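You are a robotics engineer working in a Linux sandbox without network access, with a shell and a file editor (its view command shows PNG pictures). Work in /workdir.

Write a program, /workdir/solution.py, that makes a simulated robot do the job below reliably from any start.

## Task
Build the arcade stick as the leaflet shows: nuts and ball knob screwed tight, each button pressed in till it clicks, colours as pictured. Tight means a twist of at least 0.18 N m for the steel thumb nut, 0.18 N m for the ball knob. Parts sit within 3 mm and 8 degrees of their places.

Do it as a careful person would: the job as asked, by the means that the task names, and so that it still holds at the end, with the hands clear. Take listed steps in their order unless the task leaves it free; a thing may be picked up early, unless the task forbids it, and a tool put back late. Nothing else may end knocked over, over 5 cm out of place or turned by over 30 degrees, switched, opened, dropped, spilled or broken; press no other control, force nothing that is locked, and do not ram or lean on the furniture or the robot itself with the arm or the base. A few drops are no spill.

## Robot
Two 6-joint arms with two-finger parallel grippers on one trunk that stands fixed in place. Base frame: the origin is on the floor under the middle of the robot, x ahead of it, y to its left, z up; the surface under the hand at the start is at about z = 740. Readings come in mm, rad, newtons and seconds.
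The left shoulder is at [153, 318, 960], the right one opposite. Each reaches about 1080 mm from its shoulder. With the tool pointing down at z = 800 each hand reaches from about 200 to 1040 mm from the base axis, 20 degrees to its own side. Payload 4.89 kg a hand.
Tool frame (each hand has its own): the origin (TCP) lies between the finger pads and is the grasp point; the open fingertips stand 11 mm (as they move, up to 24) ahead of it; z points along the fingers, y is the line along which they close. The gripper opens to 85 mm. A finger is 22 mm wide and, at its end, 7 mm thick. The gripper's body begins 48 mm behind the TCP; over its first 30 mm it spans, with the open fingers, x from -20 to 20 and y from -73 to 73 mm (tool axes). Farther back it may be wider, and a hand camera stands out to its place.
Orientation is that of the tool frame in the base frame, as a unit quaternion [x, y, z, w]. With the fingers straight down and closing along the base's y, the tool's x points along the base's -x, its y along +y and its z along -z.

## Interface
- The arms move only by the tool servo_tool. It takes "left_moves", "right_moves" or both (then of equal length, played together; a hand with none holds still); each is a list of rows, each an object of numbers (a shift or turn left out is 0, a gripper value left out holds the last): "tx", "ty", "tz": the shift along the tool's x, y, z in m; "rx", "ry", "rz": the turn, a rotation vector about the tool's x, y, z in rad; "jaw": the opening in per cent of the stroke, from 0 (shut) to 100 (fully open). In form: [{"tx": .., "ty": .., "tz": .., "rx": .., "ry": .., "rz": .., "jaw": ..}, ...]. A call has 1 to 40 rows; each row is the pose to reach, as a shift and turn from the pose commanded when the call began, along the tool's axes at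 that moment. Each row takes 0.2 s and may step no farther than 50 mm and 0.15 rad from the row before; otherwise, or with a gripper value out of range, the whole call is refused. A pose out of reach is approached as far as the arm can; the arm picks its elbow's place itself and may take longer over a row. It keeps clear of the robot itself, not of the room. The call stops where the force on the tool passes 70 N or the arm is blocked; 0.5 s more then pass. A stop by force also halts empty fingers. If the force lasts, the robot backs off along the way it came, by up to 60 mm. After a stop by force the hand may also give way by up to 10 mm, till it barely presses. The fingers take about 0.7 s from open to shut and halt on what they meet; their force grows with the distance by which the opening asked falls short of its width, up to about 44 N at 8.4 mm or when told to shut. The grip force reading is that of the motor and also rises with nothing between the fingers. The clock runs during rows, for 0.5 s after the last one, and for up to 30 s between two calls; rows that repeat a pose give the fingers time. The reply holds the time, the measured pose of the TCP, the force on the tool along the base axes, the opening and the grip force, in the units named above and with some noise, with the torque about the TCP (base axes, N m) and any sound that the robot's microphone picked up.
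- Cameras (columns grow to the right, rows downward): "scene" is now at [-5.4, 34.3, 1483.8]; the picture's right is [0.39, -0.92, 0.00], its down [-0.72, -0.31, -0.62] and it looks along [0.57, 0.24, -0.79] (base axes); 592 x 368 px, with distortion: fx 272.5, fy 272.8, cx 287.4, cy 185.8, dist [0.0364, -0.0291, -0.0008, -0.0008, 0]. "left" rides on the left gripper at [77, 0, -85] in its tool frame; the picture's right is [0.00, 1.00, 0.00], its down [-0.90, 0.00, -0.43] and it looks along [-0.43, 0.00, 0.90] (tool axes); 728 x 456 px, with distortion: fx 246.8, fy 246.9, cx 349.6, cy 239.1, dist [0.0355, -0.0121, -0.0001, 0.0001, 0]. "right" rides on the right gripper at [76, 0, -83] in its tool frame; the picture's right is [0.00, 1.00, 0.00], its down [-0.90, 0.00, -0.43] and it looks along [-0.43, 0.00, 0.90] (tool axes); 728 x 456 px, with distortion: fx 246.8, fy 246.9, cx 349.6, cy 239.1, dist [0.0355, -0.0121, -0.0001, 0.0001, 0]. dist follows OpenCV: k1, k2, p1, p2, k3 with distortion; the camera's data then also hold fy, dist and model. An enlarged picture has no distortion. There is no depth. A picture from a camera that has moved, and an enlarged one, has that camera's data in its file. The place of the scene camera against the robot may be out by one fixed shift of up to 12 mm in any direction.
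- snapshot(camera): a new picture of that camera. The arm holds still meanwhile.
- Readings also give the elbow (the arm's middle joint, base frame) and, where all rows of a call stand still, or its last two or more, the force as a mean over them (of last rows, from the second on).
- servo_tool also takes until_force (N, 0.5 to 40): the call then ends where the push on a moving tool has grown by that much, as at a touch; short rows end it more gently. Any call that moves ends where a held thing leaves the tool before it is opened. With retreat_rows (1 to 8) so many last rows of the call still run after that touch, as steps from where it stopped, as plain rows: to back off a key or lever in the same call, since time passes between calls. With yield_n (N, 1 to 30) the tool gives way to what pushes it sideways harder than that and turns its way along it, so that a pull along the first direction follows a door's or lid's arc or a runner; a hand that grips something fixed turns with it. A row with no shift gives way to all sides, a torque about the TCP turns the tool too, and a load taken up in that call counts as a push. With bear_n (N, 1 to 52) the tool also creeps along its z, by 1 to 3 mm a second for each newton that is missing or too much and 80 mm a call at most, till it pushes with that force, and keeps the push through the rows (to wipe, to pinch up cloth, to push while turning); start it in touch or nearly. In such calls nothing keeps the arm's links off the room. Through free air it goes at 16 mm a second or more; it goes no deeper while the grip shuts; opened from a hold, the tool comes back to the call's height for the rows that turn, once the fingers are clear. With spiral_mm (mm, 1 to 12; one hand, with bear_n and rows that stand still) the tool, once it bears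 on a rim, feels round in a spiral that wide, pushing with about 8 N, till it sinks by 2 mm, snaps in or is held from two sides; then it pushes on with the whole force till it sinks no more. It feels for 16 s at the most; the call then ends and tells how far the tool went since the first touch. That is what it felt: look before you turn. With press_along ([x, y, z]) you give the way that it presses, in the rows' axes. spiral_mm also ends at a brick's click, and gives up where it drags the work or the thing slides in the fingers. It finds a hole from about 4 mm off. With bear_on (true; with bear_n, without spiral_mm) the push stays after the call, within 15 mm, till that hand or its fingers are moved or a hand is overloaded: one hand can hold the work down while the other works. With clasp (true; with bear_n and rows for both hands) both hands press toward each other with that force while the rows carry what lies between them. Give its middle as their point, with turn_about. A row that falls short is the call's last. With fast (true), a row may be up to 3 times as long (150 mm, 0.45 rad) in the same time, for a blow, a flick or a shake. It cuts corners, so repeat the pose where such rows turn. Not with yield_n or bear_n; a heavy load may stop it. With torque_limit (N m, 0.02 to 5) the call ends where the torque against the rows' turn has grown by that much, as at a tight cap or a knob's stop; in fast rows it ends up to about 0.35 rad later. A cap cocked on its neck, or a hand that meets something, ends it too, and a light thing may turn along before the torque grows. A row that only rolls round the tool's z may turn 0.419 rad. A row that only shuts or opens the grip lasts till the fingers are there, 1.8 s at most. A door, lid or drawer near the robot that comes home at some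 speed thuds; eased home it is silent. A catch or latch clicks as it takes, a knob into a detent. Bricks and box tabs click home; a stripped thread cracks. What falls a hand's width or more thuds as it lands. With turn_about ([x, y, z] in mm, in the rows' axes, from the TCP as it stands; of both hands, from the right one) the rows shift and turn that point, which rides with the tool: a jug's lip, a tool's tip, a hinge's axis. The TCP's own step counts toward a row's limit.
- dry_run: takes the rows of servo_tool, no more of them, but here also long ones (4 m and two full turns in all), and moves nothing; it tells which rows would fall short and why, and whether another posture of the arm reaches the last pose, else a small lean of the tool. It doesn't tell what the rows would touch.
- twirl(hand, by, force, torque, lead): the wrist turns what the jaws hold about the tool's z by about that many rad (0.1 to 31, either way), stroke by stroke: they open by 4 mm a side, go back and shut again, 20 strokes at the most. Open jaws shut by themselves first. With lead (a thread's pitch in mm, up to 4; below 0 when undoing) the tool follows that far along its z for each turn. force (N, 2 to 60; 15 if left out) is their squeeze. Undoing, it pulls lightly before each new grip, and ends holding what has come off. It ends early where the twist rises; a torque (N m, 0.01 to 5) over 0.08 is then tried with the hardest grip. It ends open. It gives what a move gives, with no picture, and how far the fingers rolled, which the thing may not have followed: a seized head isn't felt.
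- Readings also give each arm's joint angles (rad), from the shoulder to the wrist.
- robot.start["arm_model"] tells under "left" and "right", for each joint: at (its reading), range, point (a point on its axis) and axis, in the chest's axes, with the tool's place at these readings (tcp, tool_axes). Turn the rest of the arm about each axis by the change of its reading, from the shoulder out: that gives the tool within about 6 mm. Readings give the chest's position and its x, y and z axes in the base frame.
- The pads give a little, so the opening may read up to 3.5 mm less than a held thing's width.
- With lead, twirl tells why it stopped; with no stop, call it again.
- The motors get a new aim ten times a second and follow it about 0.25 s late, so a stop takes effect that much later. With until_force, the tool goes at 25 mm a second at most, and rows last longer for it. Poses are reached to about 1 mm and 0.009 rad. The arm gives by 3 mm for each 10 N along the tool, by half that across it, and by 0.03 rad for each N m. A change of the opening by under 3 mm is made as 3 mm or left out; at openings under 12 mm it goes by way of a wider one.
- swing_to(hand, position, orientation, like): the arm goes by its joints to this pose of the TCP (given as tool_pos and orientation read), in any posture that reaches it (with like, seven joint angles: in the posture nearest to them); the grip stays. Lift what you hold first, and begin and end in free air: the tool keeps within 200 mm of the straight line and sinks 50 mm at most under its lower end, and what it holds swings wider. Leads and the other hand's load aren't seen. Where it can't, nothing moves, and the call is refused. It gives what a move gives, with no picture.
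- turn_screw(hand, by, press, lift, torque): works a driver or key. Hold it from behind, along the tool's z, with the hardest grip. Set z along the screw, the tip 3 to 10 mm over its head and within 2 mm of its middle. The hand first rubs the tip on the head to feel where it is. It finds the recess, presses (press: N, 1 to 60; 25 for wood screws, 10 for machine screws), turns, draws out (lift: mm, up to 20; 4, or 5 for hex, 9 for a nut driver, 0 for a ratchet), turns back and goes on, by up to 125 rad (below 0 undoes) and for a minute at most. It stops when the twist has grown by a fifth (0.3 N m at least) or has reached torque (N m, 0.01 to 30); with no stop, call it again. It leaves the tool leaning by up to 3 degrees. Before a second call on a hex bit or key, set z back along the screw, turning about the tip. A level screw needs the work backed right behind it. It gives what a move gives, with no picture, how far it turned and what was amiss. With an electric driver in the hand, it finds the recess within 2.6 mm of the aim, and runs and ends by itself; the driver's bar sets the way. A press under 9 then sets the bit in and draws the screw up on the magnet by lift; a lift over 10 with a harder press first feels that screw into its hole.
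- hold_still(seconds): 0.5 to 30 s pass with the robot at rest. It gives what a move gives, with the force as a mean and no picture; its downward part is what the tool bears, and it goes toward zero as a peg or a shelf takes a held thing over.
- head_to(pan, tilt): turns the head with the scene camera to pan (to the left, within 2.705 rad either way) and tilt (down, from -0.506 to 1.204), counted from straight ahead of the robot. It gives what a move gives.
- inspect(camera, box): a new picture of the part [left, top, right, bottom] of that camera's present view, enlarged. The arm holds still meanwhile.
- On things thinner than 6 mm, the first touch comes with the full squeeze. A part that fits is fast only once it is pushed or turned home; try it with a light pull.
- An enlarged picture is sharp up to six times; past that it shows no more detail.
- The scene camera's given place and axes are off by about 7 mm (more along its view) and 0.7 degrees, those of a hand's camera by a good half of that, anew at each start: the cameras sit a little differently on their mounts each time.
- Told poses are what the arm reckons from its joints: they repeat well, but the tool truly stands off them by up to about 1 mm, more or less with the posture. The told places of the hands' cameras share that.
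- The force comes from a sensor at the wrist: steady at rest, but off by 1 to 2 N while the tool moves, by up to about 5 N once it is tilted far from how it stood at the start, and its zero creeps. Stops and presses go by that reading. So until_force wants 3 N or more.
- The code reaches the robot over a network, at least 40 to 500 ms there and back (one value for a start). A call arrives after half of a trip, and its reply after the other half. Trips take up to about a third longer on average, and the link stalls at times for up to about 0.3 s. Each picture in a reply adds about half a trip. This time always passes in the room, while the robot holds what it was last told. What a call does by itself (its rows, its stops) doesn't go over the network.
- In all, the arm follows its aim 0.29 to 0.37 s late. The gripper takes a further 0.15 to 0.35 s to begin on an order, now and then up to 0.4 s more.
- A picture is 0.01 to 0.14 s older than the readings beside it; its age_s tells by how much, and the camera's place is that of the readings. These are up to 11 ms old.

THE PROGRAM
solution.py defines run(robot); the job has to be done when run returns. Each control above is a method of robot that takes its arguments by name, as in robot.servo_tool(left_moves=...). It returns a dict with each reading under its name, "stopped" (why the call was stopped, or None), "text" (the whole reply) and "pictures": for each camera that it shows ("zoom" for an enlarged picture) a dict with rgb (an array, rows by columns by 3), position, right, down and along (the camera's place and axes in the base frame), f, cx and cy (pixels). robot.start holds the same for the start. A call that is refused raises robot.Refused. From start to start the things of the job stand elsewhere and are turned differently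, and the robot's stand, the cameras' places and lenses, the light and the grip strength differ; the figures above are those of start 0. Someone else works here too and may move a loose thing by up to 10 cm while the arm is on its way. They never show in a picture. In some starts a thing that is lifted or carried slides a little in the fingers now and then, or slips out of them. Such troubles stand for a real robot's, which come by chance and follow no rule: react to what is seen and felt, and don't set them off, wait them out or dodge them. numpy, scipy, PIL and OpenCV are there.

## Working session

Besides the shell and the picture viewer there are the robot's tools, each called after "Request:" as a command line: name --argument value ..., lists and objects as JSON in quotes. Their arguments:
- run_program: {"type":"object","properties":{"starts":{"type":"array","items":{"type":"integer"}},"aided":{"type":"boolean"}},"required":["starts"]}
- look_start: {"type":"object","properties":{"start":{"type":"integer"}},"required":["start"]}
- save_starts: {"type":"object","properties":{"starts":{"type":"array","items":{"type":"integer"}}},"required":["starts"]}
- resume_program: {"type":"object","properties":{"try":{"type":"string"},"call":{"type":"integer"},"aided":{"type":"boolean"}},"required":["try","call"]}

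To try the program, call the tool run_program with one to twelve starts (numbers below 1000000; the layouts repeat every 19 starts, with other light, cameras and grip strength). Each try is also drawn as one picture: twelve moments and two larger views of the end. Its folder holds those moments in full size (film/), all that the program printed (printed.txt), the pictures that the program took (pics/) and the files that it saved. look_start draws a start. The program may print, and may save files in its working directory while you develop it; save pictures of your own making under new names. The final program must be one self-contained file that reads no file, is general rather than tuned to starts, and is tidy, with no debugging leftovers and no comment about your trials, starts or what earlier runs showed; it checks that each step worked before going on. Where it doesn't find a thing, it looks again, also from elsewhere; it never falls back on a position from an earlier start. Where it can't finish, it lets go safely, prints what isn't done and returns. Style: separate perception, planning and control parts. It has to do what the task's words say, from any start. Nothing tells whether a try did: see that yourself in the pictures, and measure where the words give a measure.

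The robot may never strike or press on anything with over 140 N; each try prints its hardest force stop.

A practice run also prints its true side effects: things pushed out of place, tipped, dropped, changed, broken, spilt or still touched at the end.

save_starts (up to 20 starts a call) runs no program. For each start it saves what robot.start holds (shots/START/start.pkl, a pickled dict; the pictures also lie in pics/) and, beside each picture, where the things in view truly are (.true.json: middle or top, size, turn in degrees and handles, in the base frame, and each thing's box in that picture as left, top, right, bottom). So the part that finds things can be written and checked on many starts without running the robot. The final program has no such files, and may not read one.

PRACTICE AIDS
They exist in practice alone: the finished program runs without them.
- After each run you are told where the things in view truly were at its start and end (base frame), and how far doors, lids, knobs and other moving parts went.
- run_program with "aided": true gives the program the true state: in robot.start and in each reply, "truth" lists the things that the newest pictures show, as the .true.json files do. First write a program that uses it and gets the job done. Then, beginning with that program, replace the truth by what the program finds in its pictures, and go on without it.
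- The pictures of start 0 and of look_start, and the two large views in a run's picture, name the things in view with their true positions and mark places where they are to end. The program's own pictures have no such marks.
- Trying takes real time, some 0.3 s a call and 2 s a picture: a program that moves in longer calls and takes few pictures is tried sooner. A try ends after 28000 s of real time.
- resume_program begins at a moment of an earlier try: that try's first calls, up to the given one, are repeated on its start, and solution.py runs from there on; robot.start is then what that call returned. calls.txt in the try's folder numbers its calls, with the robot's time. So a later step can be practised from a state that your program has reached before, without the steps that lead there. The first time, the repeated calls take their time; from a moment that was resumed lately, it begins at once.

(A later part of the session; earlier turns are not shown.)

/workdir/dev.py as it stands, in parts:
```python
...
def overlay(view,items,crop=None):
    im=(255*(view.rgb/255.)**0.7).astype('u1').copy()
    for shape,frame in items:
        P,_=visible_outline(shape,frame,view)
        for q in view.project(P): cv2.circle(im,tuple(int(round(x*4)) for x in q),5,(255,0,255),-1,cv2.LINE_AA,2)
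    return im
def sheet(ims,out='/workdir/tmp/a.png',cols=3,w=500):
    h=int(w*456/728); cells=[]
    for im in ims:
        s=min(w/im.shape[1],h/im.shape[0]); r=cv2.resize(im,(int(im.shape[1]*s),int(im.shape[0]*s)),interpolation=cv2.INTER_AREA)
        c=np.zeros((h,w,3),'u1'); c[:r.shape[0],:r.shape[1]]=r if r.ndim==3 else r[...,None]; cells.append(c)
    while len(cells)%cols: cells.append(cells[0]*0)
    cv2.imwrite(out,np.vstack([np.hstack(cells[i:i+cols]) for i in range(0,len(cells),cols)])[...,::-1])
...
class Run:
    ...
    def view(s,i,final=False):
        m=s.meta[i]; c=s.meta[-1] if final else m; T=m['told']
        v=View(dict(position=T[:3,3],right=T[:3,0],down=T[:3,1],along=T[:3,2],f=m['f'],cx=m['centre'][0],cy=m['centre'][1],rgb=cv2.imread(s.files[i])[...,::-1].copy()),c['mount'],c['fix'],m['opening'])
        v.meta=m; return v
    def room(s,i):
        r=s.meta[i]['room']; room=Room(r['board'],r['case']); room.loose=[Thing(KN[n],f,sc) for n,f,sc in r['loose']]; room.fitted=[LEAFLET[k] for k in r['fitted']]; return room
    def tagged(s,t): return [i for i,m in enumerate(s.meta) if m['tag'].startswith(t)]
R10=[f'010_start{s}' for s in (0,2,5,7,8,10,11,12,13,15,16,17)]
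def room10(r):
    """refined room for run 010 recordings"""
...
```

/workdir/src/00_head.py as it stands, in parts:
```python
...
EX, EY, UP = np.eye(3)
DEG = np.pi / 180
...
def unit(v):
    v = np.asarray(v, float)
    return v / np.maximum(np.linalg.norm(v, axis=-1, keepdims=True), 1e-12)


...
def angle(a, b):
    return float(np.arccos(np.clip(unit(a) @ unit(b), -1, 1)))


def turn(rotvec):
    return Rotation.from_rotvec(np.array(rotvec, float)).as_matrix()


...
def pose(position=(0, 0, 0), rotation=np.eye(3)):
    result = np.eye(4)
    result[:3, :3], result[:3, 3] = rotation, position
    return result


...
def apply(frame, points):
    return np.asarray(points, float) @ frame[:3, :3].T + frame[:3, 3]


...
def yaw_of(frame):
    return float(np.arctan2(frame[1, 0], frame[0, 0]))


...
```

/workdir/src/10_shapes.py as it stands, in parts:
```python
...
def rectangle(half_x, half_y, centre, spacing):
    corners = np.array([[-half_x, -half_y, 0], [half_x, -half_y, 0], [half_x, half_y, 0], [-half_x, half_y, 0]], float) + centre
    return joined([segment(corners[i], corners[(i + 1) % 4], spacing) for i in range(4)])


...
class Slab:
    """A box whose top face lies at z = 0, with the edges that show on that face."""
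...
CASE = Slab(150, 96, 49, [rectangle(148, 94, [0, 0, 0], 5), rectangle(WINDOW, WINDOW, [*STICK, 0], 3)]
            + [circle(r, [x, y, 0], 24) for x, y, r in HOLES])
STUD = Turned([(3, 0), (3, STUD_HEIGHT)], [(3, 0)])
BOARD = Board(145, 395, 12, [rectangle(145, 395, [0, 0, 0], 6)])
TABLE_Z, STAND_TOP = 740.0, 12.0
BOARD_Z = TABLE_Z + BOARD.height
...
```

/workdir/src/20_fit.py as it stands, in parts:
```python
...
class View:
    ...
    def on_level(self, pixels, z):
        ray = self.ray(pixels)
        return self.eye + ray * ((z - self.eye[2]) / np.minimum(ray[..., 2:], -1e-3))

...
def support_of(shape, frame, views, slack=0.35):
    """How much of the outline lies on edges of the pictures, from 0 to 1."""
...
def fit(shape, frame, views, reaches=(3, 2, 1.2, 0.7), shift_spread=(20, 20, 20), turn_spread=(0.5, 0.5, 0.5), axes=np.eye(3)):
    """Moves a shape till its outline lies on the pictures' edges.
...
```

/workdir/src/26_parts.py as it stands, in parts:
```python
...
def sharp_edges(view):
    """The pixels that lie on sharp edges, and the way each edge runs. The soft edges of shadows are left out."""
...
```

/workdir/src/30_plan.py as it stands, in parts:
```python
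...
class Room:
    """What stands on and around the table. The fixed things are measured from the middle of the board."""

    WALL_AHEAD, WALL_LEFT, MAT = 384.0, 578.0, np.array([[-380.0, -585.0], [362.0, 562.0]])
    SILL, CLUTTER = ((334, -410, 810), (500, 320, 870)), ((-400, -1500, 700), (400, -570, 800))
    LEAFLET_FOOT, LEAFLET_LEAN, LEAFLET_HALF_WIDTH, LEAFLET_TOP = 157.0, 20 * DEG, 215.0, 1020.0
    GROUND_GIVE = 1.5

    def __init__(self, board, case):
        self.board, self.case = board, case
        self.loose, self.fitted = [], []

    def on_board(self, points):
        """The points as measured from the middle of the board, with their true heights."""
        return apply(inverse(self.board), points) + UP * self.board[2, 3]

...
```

View /workdir/tmp/a.png

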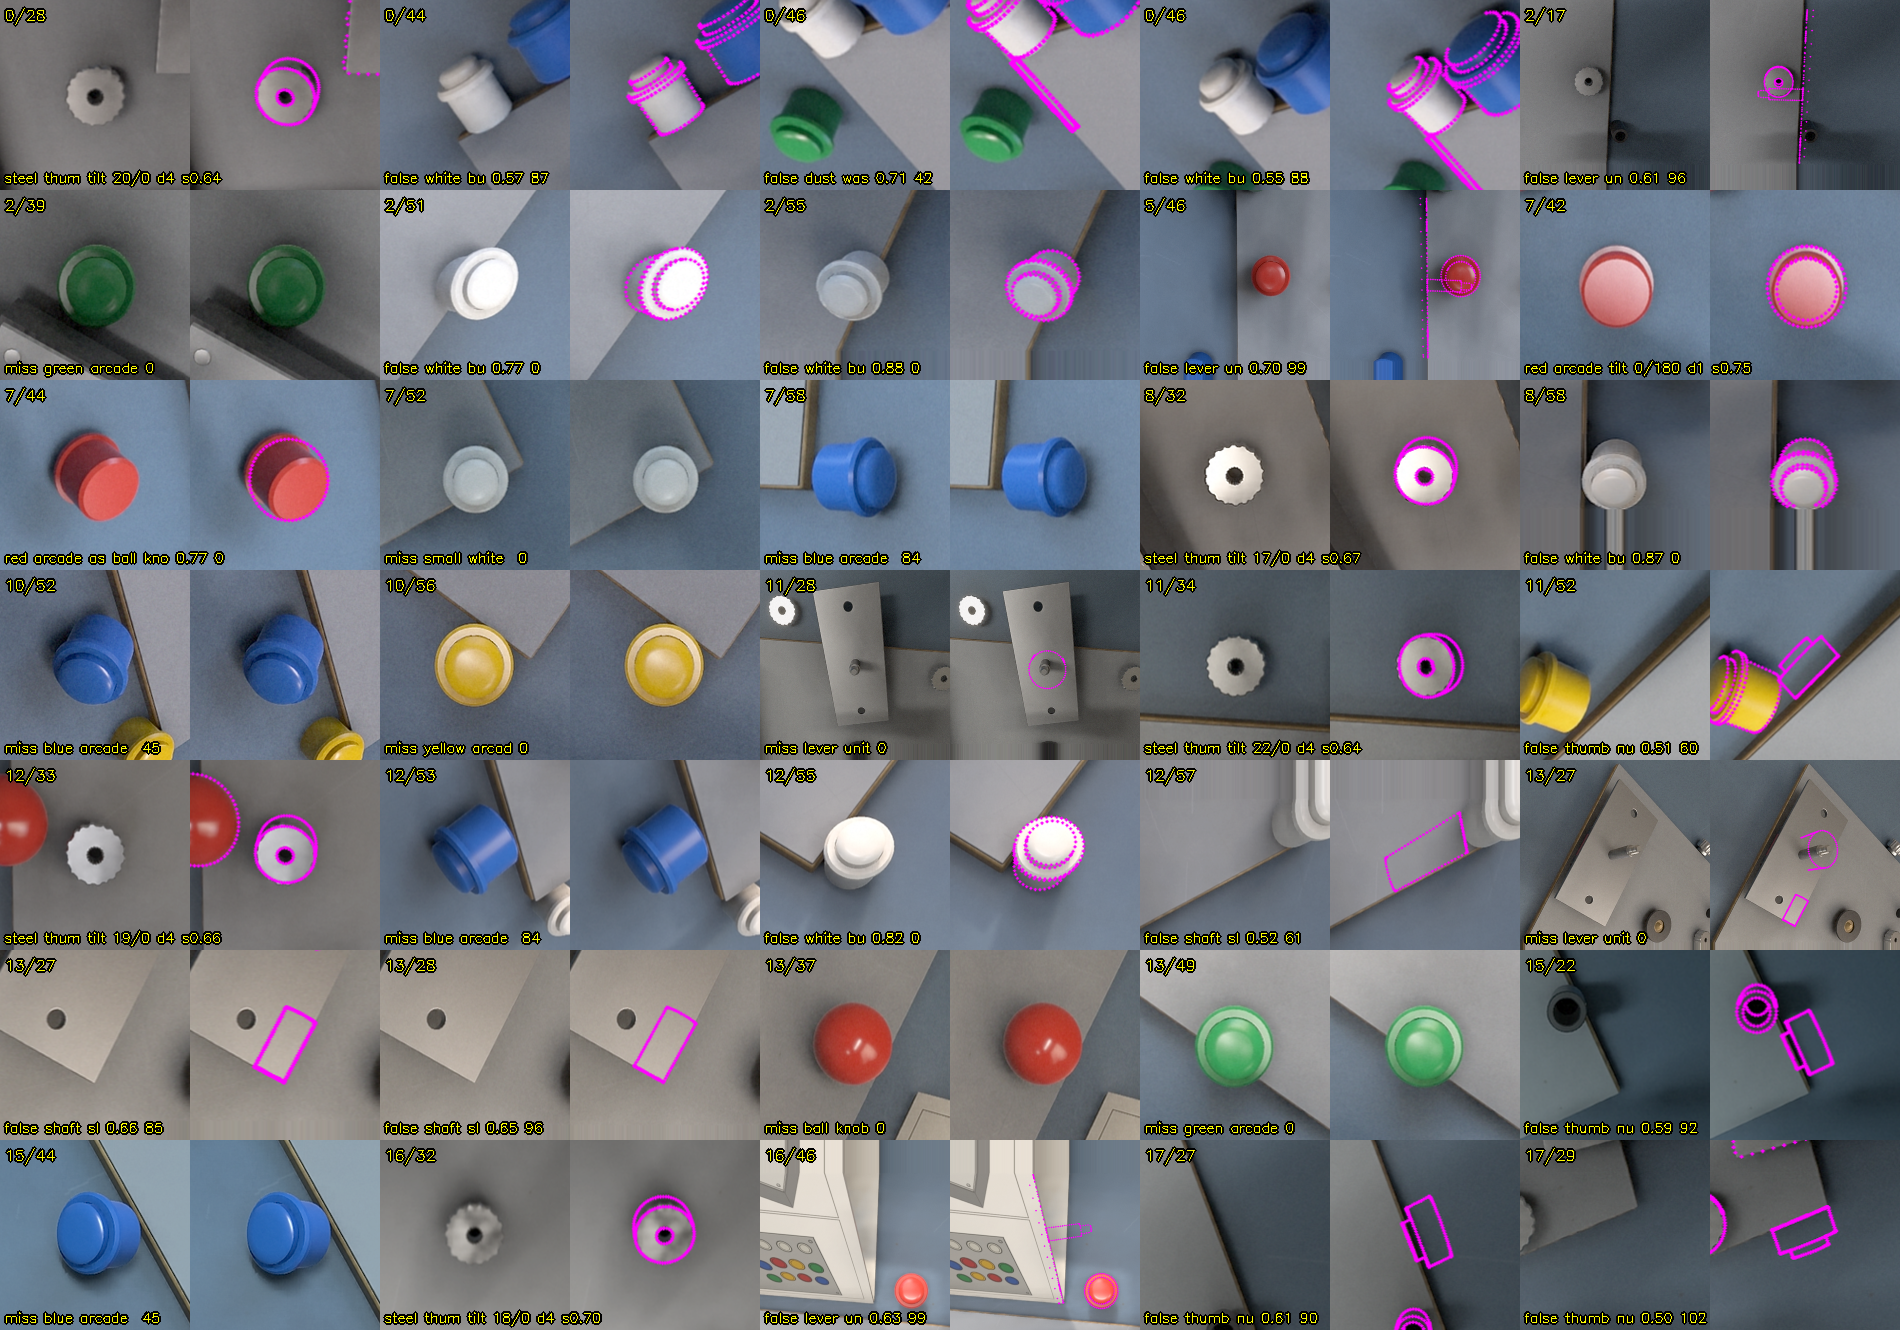

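```bash
cd /workdir && cat > tmp/e2.py <<'E'
import os,sys; sys.path.insert(0,'/workdir')
from dev import *
for n in R10:
    r=Run(n); room=room10(r); P=[]
    for i in r.tagged('survey')+r.tagged('look'):
        if r.meta[i]['f']>600: continue
        v=r.view(i); px,w=sharp_edges(v)
        a,b=(room.on_board(v.on_level(p,BOARD_Z))[:,:2] for p in (px,px+w)); d=unit(b-a); e=room.on_board(v.eye)[:2]
        for ax in (0,1):
            for sg in (-1,1):
                k=(abs(a[:,ax]*sg-BOARD.box[1,ax])<9)&(abs(d[:,ax])<0.1)&(abs(a[:,1-ax])<BOARD.box[1,1-ax])
                if k.sum()>150 and e[ax]*sg<BOARD.box[1,ax]-10:
                    off=a[k,ax]*sg-BOARD.box[1,ax]; m=np.median(off); kk=abs(off-m)<2; P.append((ax,sg,np.median(a[k,1-ax]),m))
    P=np.array(P); s=n+' '
    for ax in (0,1):
        for sg in (-1,1):
            q=P[(P[:,0]==ax)&(P[:,1]==sg)]; q=q[np.argsort(q[:,2])]
            s+=f' |{"xy"[ax]}{sg:+d} '+' '.join(f'{m:.1f}@{c:.0f}' for _,_,c,m in q[[0,len(q)//2,-1]] ) if len(q) else ''
    print(s)
E
python3 tmp/e2.py
```

```text
010_start0  |x-1 1.0@-345 -0.3@-263 -0.3@-263 |x+1 6.3@-274 7.2@-27 7.8@294 |y-1 4.0@-98 5.1@15 6.6@100 |y+1 1.2@-107 0.9@-43 1.3@116
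010_start2  |x-1 -0.6@-262 -0.7@-156 -0.2@284 |x+1 8.1@-369 7.1@255 4.3@340 |y-1 6.2@-55 5.5@5 5.8@59 |y+1 1.7@-102 1.3@-30 2.4@65
010_start5  |x-1 8.6@-279 5.8@235 5.6@355 |x+1 -1.5@-305 0.1@239 0.4@355 |y-1 6.1@-90 6.5@-0 7.3@34 |y+1 0.6@-47 -0.7@71 -0.4@119
010_start7  |x-1 2.8@-357 -1.7@259 -1.4@321 |x+1 5.3@-355 5.5@-220 8.7@214 |y-1 6.3@-109 7.2@9 8.3@43 |y+1 0.5@-73 0.5@49 -1.0@81
010_start8  |x-1 5.5@-207 4.7@-115 3.7@283 |x+1 1.8@-307 2.5@174 2.9@350 |y-1 7.0@-66 6.8@23 7.1@76 |y+1 1.1@-72 1.0@21 0.4@58
010_start10  |x-1 5.8@-261 5.9@-218 0.6@303 |x+1 0.8@-333 -0.4@26 6.3@330 |y-1 4.6@-93 2.5@-64 6.8@46 |y+1 1.4@-86 2.0@-12 0.0@71
010_start11  |x-1 6.7@-357 6.6@-227 5.6@358 |x+1 -0.8@-358 -0.5@-198 1.2@246 |y-1 6.3@-66 5.4@-29 6.9@97 |y+1 1.5@-104 0.5@-58 1.3@43
010_start12  |x-1 7.1@-272 6.0@-177 5.1@297 |x+1 -0.1@-327 1.1@43 1.4@354 |y-1 6.6@-84 6.8@-35 6.9@51 |y+1 0.4@-66 -0.7@25 0.1@65
010_start13  |x-1 4.4@-364 4.6@-248 3.9@190 |x+1 3.0@-360 3.0@244 3.2@328 |y-1 5.9@-79 6.0@54 5.7@113 |y+1 1.2@-90 1.1@-7 1.3@99
010_start15  |x-1 -7.0@-348 -3.5@-201 6.2@342 |x+1 6.2@64 1.9@242 0.7@338 |y-1 4.2@-56 4.9@-52 2.7@46 |y+1 2.5@-99 0.7@-64 5.6@47
010_start16  |x-1 2.2@-282 4.5@317 3.9@374 |x+1 5.2@-302 4.2@-2 3.0@336 |y-1 4.8@-101 4.7@29 4.4@99 |y+1 2.4@-85 1.6@20 2.8@77
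010_start17  |x-1 3.1@-288 3.9@287 4.0@352 |x+1 4.0@-358 3.5@237 3.3@332 |y-1 -0.3@-99 -1.0@9 -0.2@80 |y+1 7.7@-92 7.9@26 7.7@47
```

```bash
cd /workdir && sed -i 's/BOARD = Board(145, 395, 12, \[rectangle(145, 395,/BOARD = Board(148.5, 398.7, 12, [rectangle(148.5, 398.7,/' src/10_shapes.py && rm tmp/room_*.pkl && python3 tmp/e2.py && python3 - <<'E'
from dev import *
for n in R10:
    r=Run(n); room=room10(r); print(n,room.board[:3,3]-r.meta[-1]['room']['board'][:3,3],yaw_of(room.board)/DEG)
E
```

```text
010_start0  |x-1 0.8@-342 -0.5@-260 -0.5@-260 |x+1 -0.5@-272 0.3@-23 0.9@296 |y-1 -3.2@-102 -2.1@10 -0.6@98 |y+1 1.0@-110 0.7@-47 1.1@116
010_start2  |x-1 -0.7@-259 -0.9@-152 -1.9@287 |x+1 0.9@-366 2.0@294 -0.9@342 |y-1 -0.8@-61 -1.2@-2 -0.9@59 |y+1 1.4@-104 0.8@-31 1.6@63
010_start5  |x-1 1.5@-276 -0.9@239 -1.1@359 |x+1 -2.0@-304 -0.2@242 0.2@359 |y-1 -1.0@-90 -0.5@2 0.2@37 |y+1 0.3@-46 -1.0@74 -0.7@122
010_start7  |x-1 2.7@-357 -1.5@262 -1.1@325 |x+1 -1.7@-353 0.3@-25 1.7@339 |y-1 -0.6@-112 0.3@2 1.3@36 |y+1 0.0@-76 0.1@47 -1.4@80
010_start8  |x-1 -0.4@-204 -0.6@-132 -0.1@287 |x+1 1.2@-308 -0.3@177 -0.6@354 |y-1 0.4@-70 -0.3@77 -0.8@116 |y+1 0.3@-73 0.7@21 0.2@59
010_start10  |x-1 -0.5@-256 -3.2@239 -5.3@307 |x+1 0.1@-331 -1.0@28 5.1@335 |y-1 -2.1@-108 -1.9@-61 -0.8@51 |y+1 1.5@-83 2.1@-12 0.3@73
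010_start11  |x-1 0.0@-355 -0.1@-227 -1.2@361 |x+1 -1.1@-356 -0.7@-195 1.0@249 |y-1 -0.4@-63 -0.3@37 0.2@100 |y+1 0.9@-103 -0.1@-58 0.6@46
010_start12  |x-1 -0.0@-273 -1.1@-174 -1.6@300 |x+1 0.1@-325 1.0@46 1.0@357 |y-1 0.3@-84 0.4@-30 0.5@49 |y+1 -0.7@-65 -1.7@28 -0.8@68
010_start13  |x-1 -0.3@-363 0.2@-245 -0.2@219 |x+1 0.4@-356 1.2@240 0.7@331 |y-1 -1.0@-81 -0.8@58 -1.1@115 |y+1 1.3@-105 0.2@-30 0.8@101
010_start15  |x-1 -4.0@-345 -2.6@-196 -1.0@345 |x+1 3.6@-319 2.1@1 0.7@342 |y-1 -3.4@-63 -2.6@-60 -3.5@43 |y+1 3.0@-98 0.8@-65 3.6@52
010_start16  |x-1 -2.2@-293 -1.7@255 -1.4@377 |x+1 3.0@-301 2.2@0 1.3@339 |y-1 -1.8@-100 -1.8@35 -2.1@102 |y+1 1.6@-86 0.7@24 1.8@79
010_start17  |x-1 -1.6@-290 -1.2@287 -1.1@353 |x+1 1.7@-360 1.6@237 1.5@338 |y-1 -0.9@-98 -1.5@11 -0.7@83 |y+1 1.0@-89 1.3@18 0.8@49
010_start0 [-0.64 -1.26 -0.01] 0.18490948981815877
010_start2 [-1.09 -1.76 -0.01] 0.06100066697242055
010_start5 [ 0.46  0.15 -0.01] 0.20777501544100574
010_start7 [ 0.2  -0.49 -0.  ] 0.20469968517375206
010_start8 [-0.11  0.03 -0.01] -0.09887543703131832
010_start10 [-3.06 -1.22 -0.01] 0.49511118287416545
010_start11 [-0.44  0.19 -0.04] 0.18146399527711057
010_start12 [-0.38  1.39 -0.01] 0.09760215549089774
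010_start13 [-0.66 -0.9  -0.03] 0.03672837086604019
010_start15 [-1.9  -2.83 -0.01] -0.16053531033909968
010_start16 [-1.94 -0.89 -0.  ] -0.052542924886855295
010_start17 [-1.42 -0.3   0.01] 0.02017393373981848
```

```bash
cd /workdir && sed -i 's/384.0, 578.0, np.array(\[\[-380.0, -585.0\], \[362.0, 562.0\]\])/380.0, 580.0, np.array([[-384.0, -585.0], [359.0, 564.0]])/; s/((334, -410, 810)/((330, -410, 810)/; s/157.0, 20 \* DEG/154.0, 20 * DEG/' src/30_plan.py && cat > tmp/l1.py <<'E'
import os,sys; sys.path.insert(0,'/workdir')
from dev import *
L=Slab(148.5,210,1,[rectangle(148.5,210,[0,0,0],6)])
ims=[]
for n in R10:
    r=Run(n); room=room10(r); V=[r.view(i,True) for i in [0]+r.tagged('leaflet')+r.tagged('survey')]
    for v in V: v.screens=[(room.case,CASE.box-[[0,0,15],[0,0,1]])]
    lean=20*DEG; R=turn(EY*(-(np.pi/2-lean)))
    f=room.board@pose([162,0,-12],R)@pose([148.5,0,0])
    g=fit(L,f,V,(20,14,9,6,4,2.5,1.5),(15,15,3),(0.003,0.03,0.05))
    c=room.on_board(apply(g,[[-148.5,-210,0],[-148.5,210,0],[148.5,0,0]]))
    print(n,c.ravel().round(0),round(support_of(L,g,V,0.7),2))
    ims.append(overlay(V[1],[(L,g)]))
sheet(ims,cols=4,w=470)
E
python3 tmp/l1.py
```

```text
010_start0 [ 171. -202.  742.  149.  217.  742.  284.   14. 1012.] 0.32
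010_start2 [ 159. -208.  745.  171.  212.  743.  312.   -2. 1002.] 0.86
010_start5 [ 172. -227.  745.  160.  193.  744.  277.  -13. 1020.] 0.52
010_start7 [ 167. -205.  746.  150.  215.  747.  275.    9. 1020.] 0.34
010_start8 [ 152. -202.  747.  150.  218.  747.  267.    9. 1021.] 0.42
010_start10 [ 150. -209.  752.  152.  211.  751.  267.    1. 1025.] 0.54
010_start11 [ 171. -205.  744.  166.  215.  746.  284.    5. 1019.] 0.6
010_start12 [ 150. -215.  751.  150.  205.  750.  272.   -5. 1022.] 0.59
010_start13 [ 149. -199.  750.  150.  221.  750.  268.   10. 1023.] 0.54
010_start15 [ 151. -200.  748.  152.  220.  747.  275.   11. 1018.] 0.38
010_start16 [ 154. -225.  744.  155.  195.  744.  260.  -16. 1022.] 0.36
010_start17 [ 152. -216.  745.  153.  204.  744.  260.   -5. 1022.] 0.4
```

View /workdir/tmp/a.png

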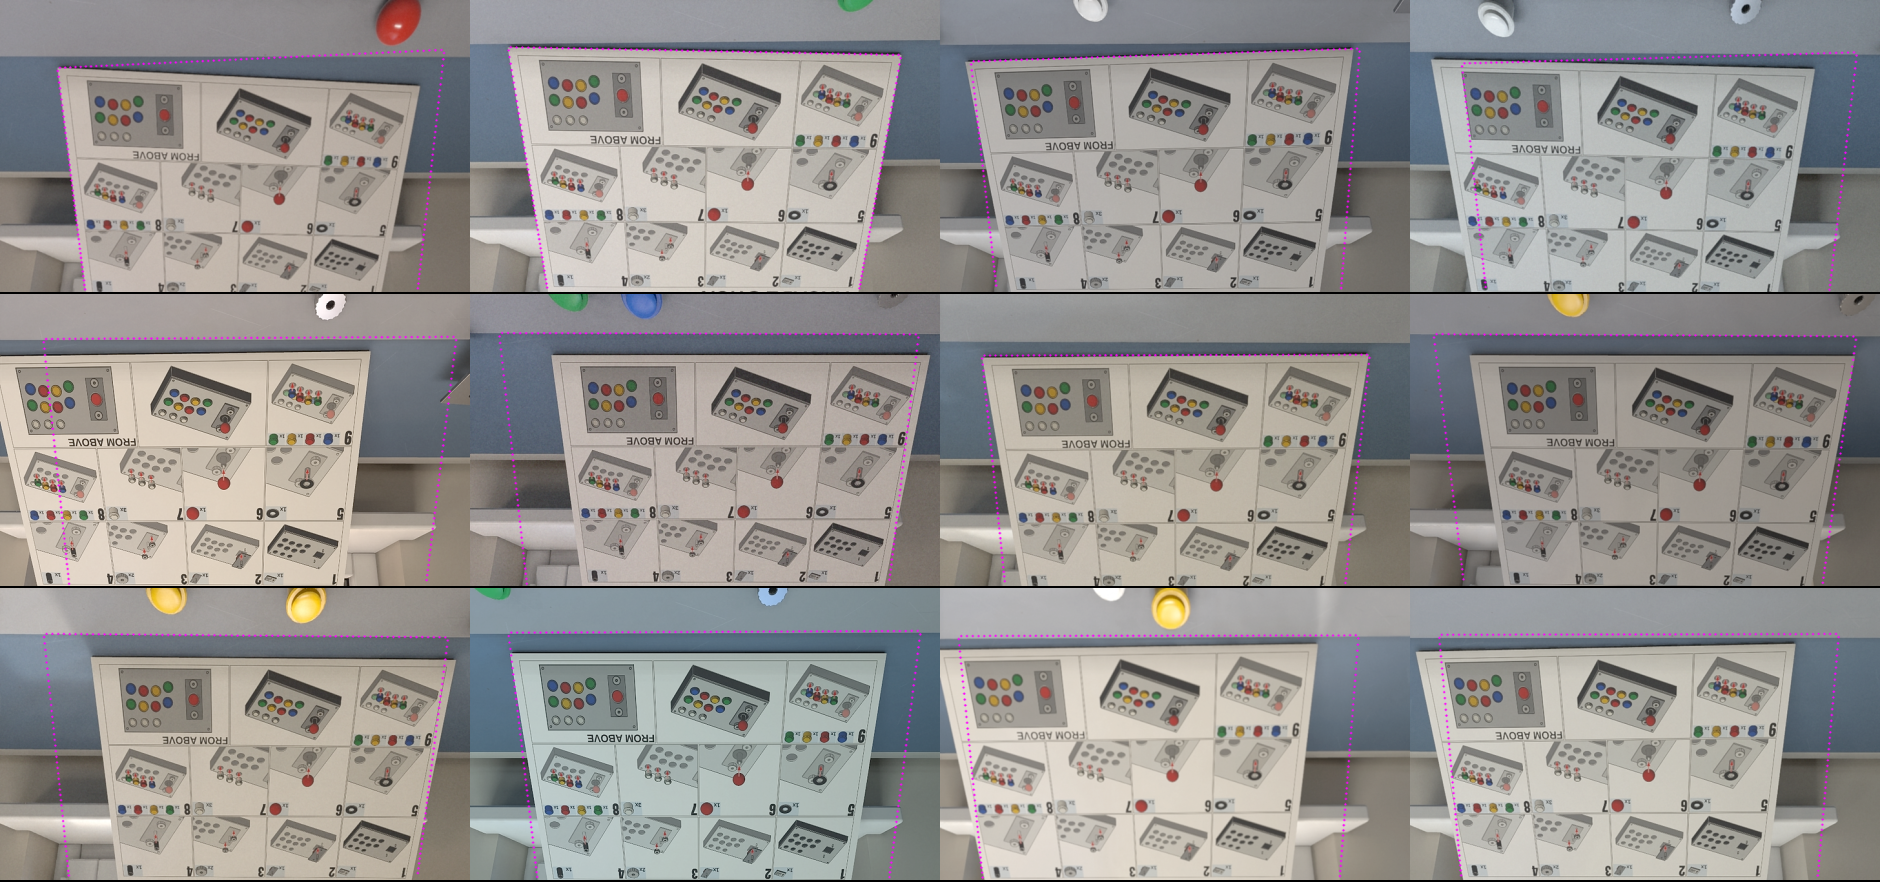

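```bash
cd /workdir && cat > tmp/l1.py <<'E'
import os,sys; sys.path.insert(0,'/workdir')
from dev import *
ims=[]
for n in R10:
    r=Run(n); room=room10(r); V=[r.view(i,True) for i in [0]+r.tagged('leaflet')+r.tagged('survey')+r.tagged('calib')]
    for v in V: v.screens=[(room.case,CASE.box-[[0,0,15],[0,0,1]])]
    L=Slab(148.5,210,1,[rectangle(148.5,210,[0,0,0],6)])
    lean=25*DEG; R=turn(EY*(-(np.pi/2-lean))); C=[]
    for dy in range(-90,91,15):
        f=room.board@pose([170,dy,-9],R)@pose([148.5,0,0])
        g=fit(L,f,V[:2],(14,9,6,4,2.5),(15,15,1),(0.003,0.03,0.05)); C.append((support_of(L,g,V[:2],0.7),g))
    g=max(C,key=lambda c:c[0])[1]; C=[]
    for H in range(270,340,6):
        L=Slab(H/2,210,1,[rectangle(H/2,210,[0,0,0],6)])
        h=fit(L,g@pose([H/2-148.5,0,0]),V,(6,4,2.5,1.5),(15,15,5),(0.003,0.1,0.05)); C.append((support_of(L,h,V,0.7),H,h,L))
    s,H,g,L=max(C,key=lambda c:c[0])
    c=room.on_board(apply(g,[[-H/2,-210,0],[-H/2,210,0],[H/2,0,0]]))
    print(n,c.ravel().round(0),round(s,2),H,round(90-angle(g[:3,2],UP)/DEG,1))
    ims.append(overlay(V[0],[(L,g)])[200:,150:560])
sheet(ims,cols=4,w=470)
E
python3 tmp/l1.py
```

```text
010_start0 [ 168. -200.  743.  192.  219.  742.  329.    1. 1003.] 0.8 300 29.8
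010_start2 [ 159. -208.  745.  171.  212.  744.  314.   -2. 1004.] 0.89 300 29.9
010_start5 [ 172. -232.  745.  160.  188.  744.  317.  -18. 1004.] 0.84 300 30.2
010_start7 [ 162. -235.  745.  171.  184.  745.  317.  -28. 1005.] 0.78 300 29.9
010_start8 [ 174. -281.  745.  167.  139.  745.  334.  -69. 1031.] 0.88 330 29.7
010_start10 [ 179. -173.  744.  181.  247.  743.  335.   38. 1021.] 0.76 318 29.2
010_start11 [ 171. -205.  744.  168.  215.  744.  318.    7. 1004.] 0.84 300 29.8
010_start12 [ 177. -197.  745.  176.  223.  744.  341.   14. 1030.] 0.92 330 29.9
010_start13 [ 181. -167.  744.  181.  253.  744.  336.   43. 1015.] 0.87 312 29.8
010_start15 [ 178. -217.  744.  179.  203.  744.  329.   -8. 1003.] 0.77 300 30.0
010_start16 [ 169. -264.  745.  164.  156.  745.  322.  -52. 1016.] 0.81 312 29.8
010_start17 [ 171. -256.  745.  163.  164.  745.  326.  -43. 1020.] 0.84 318 29.9
```

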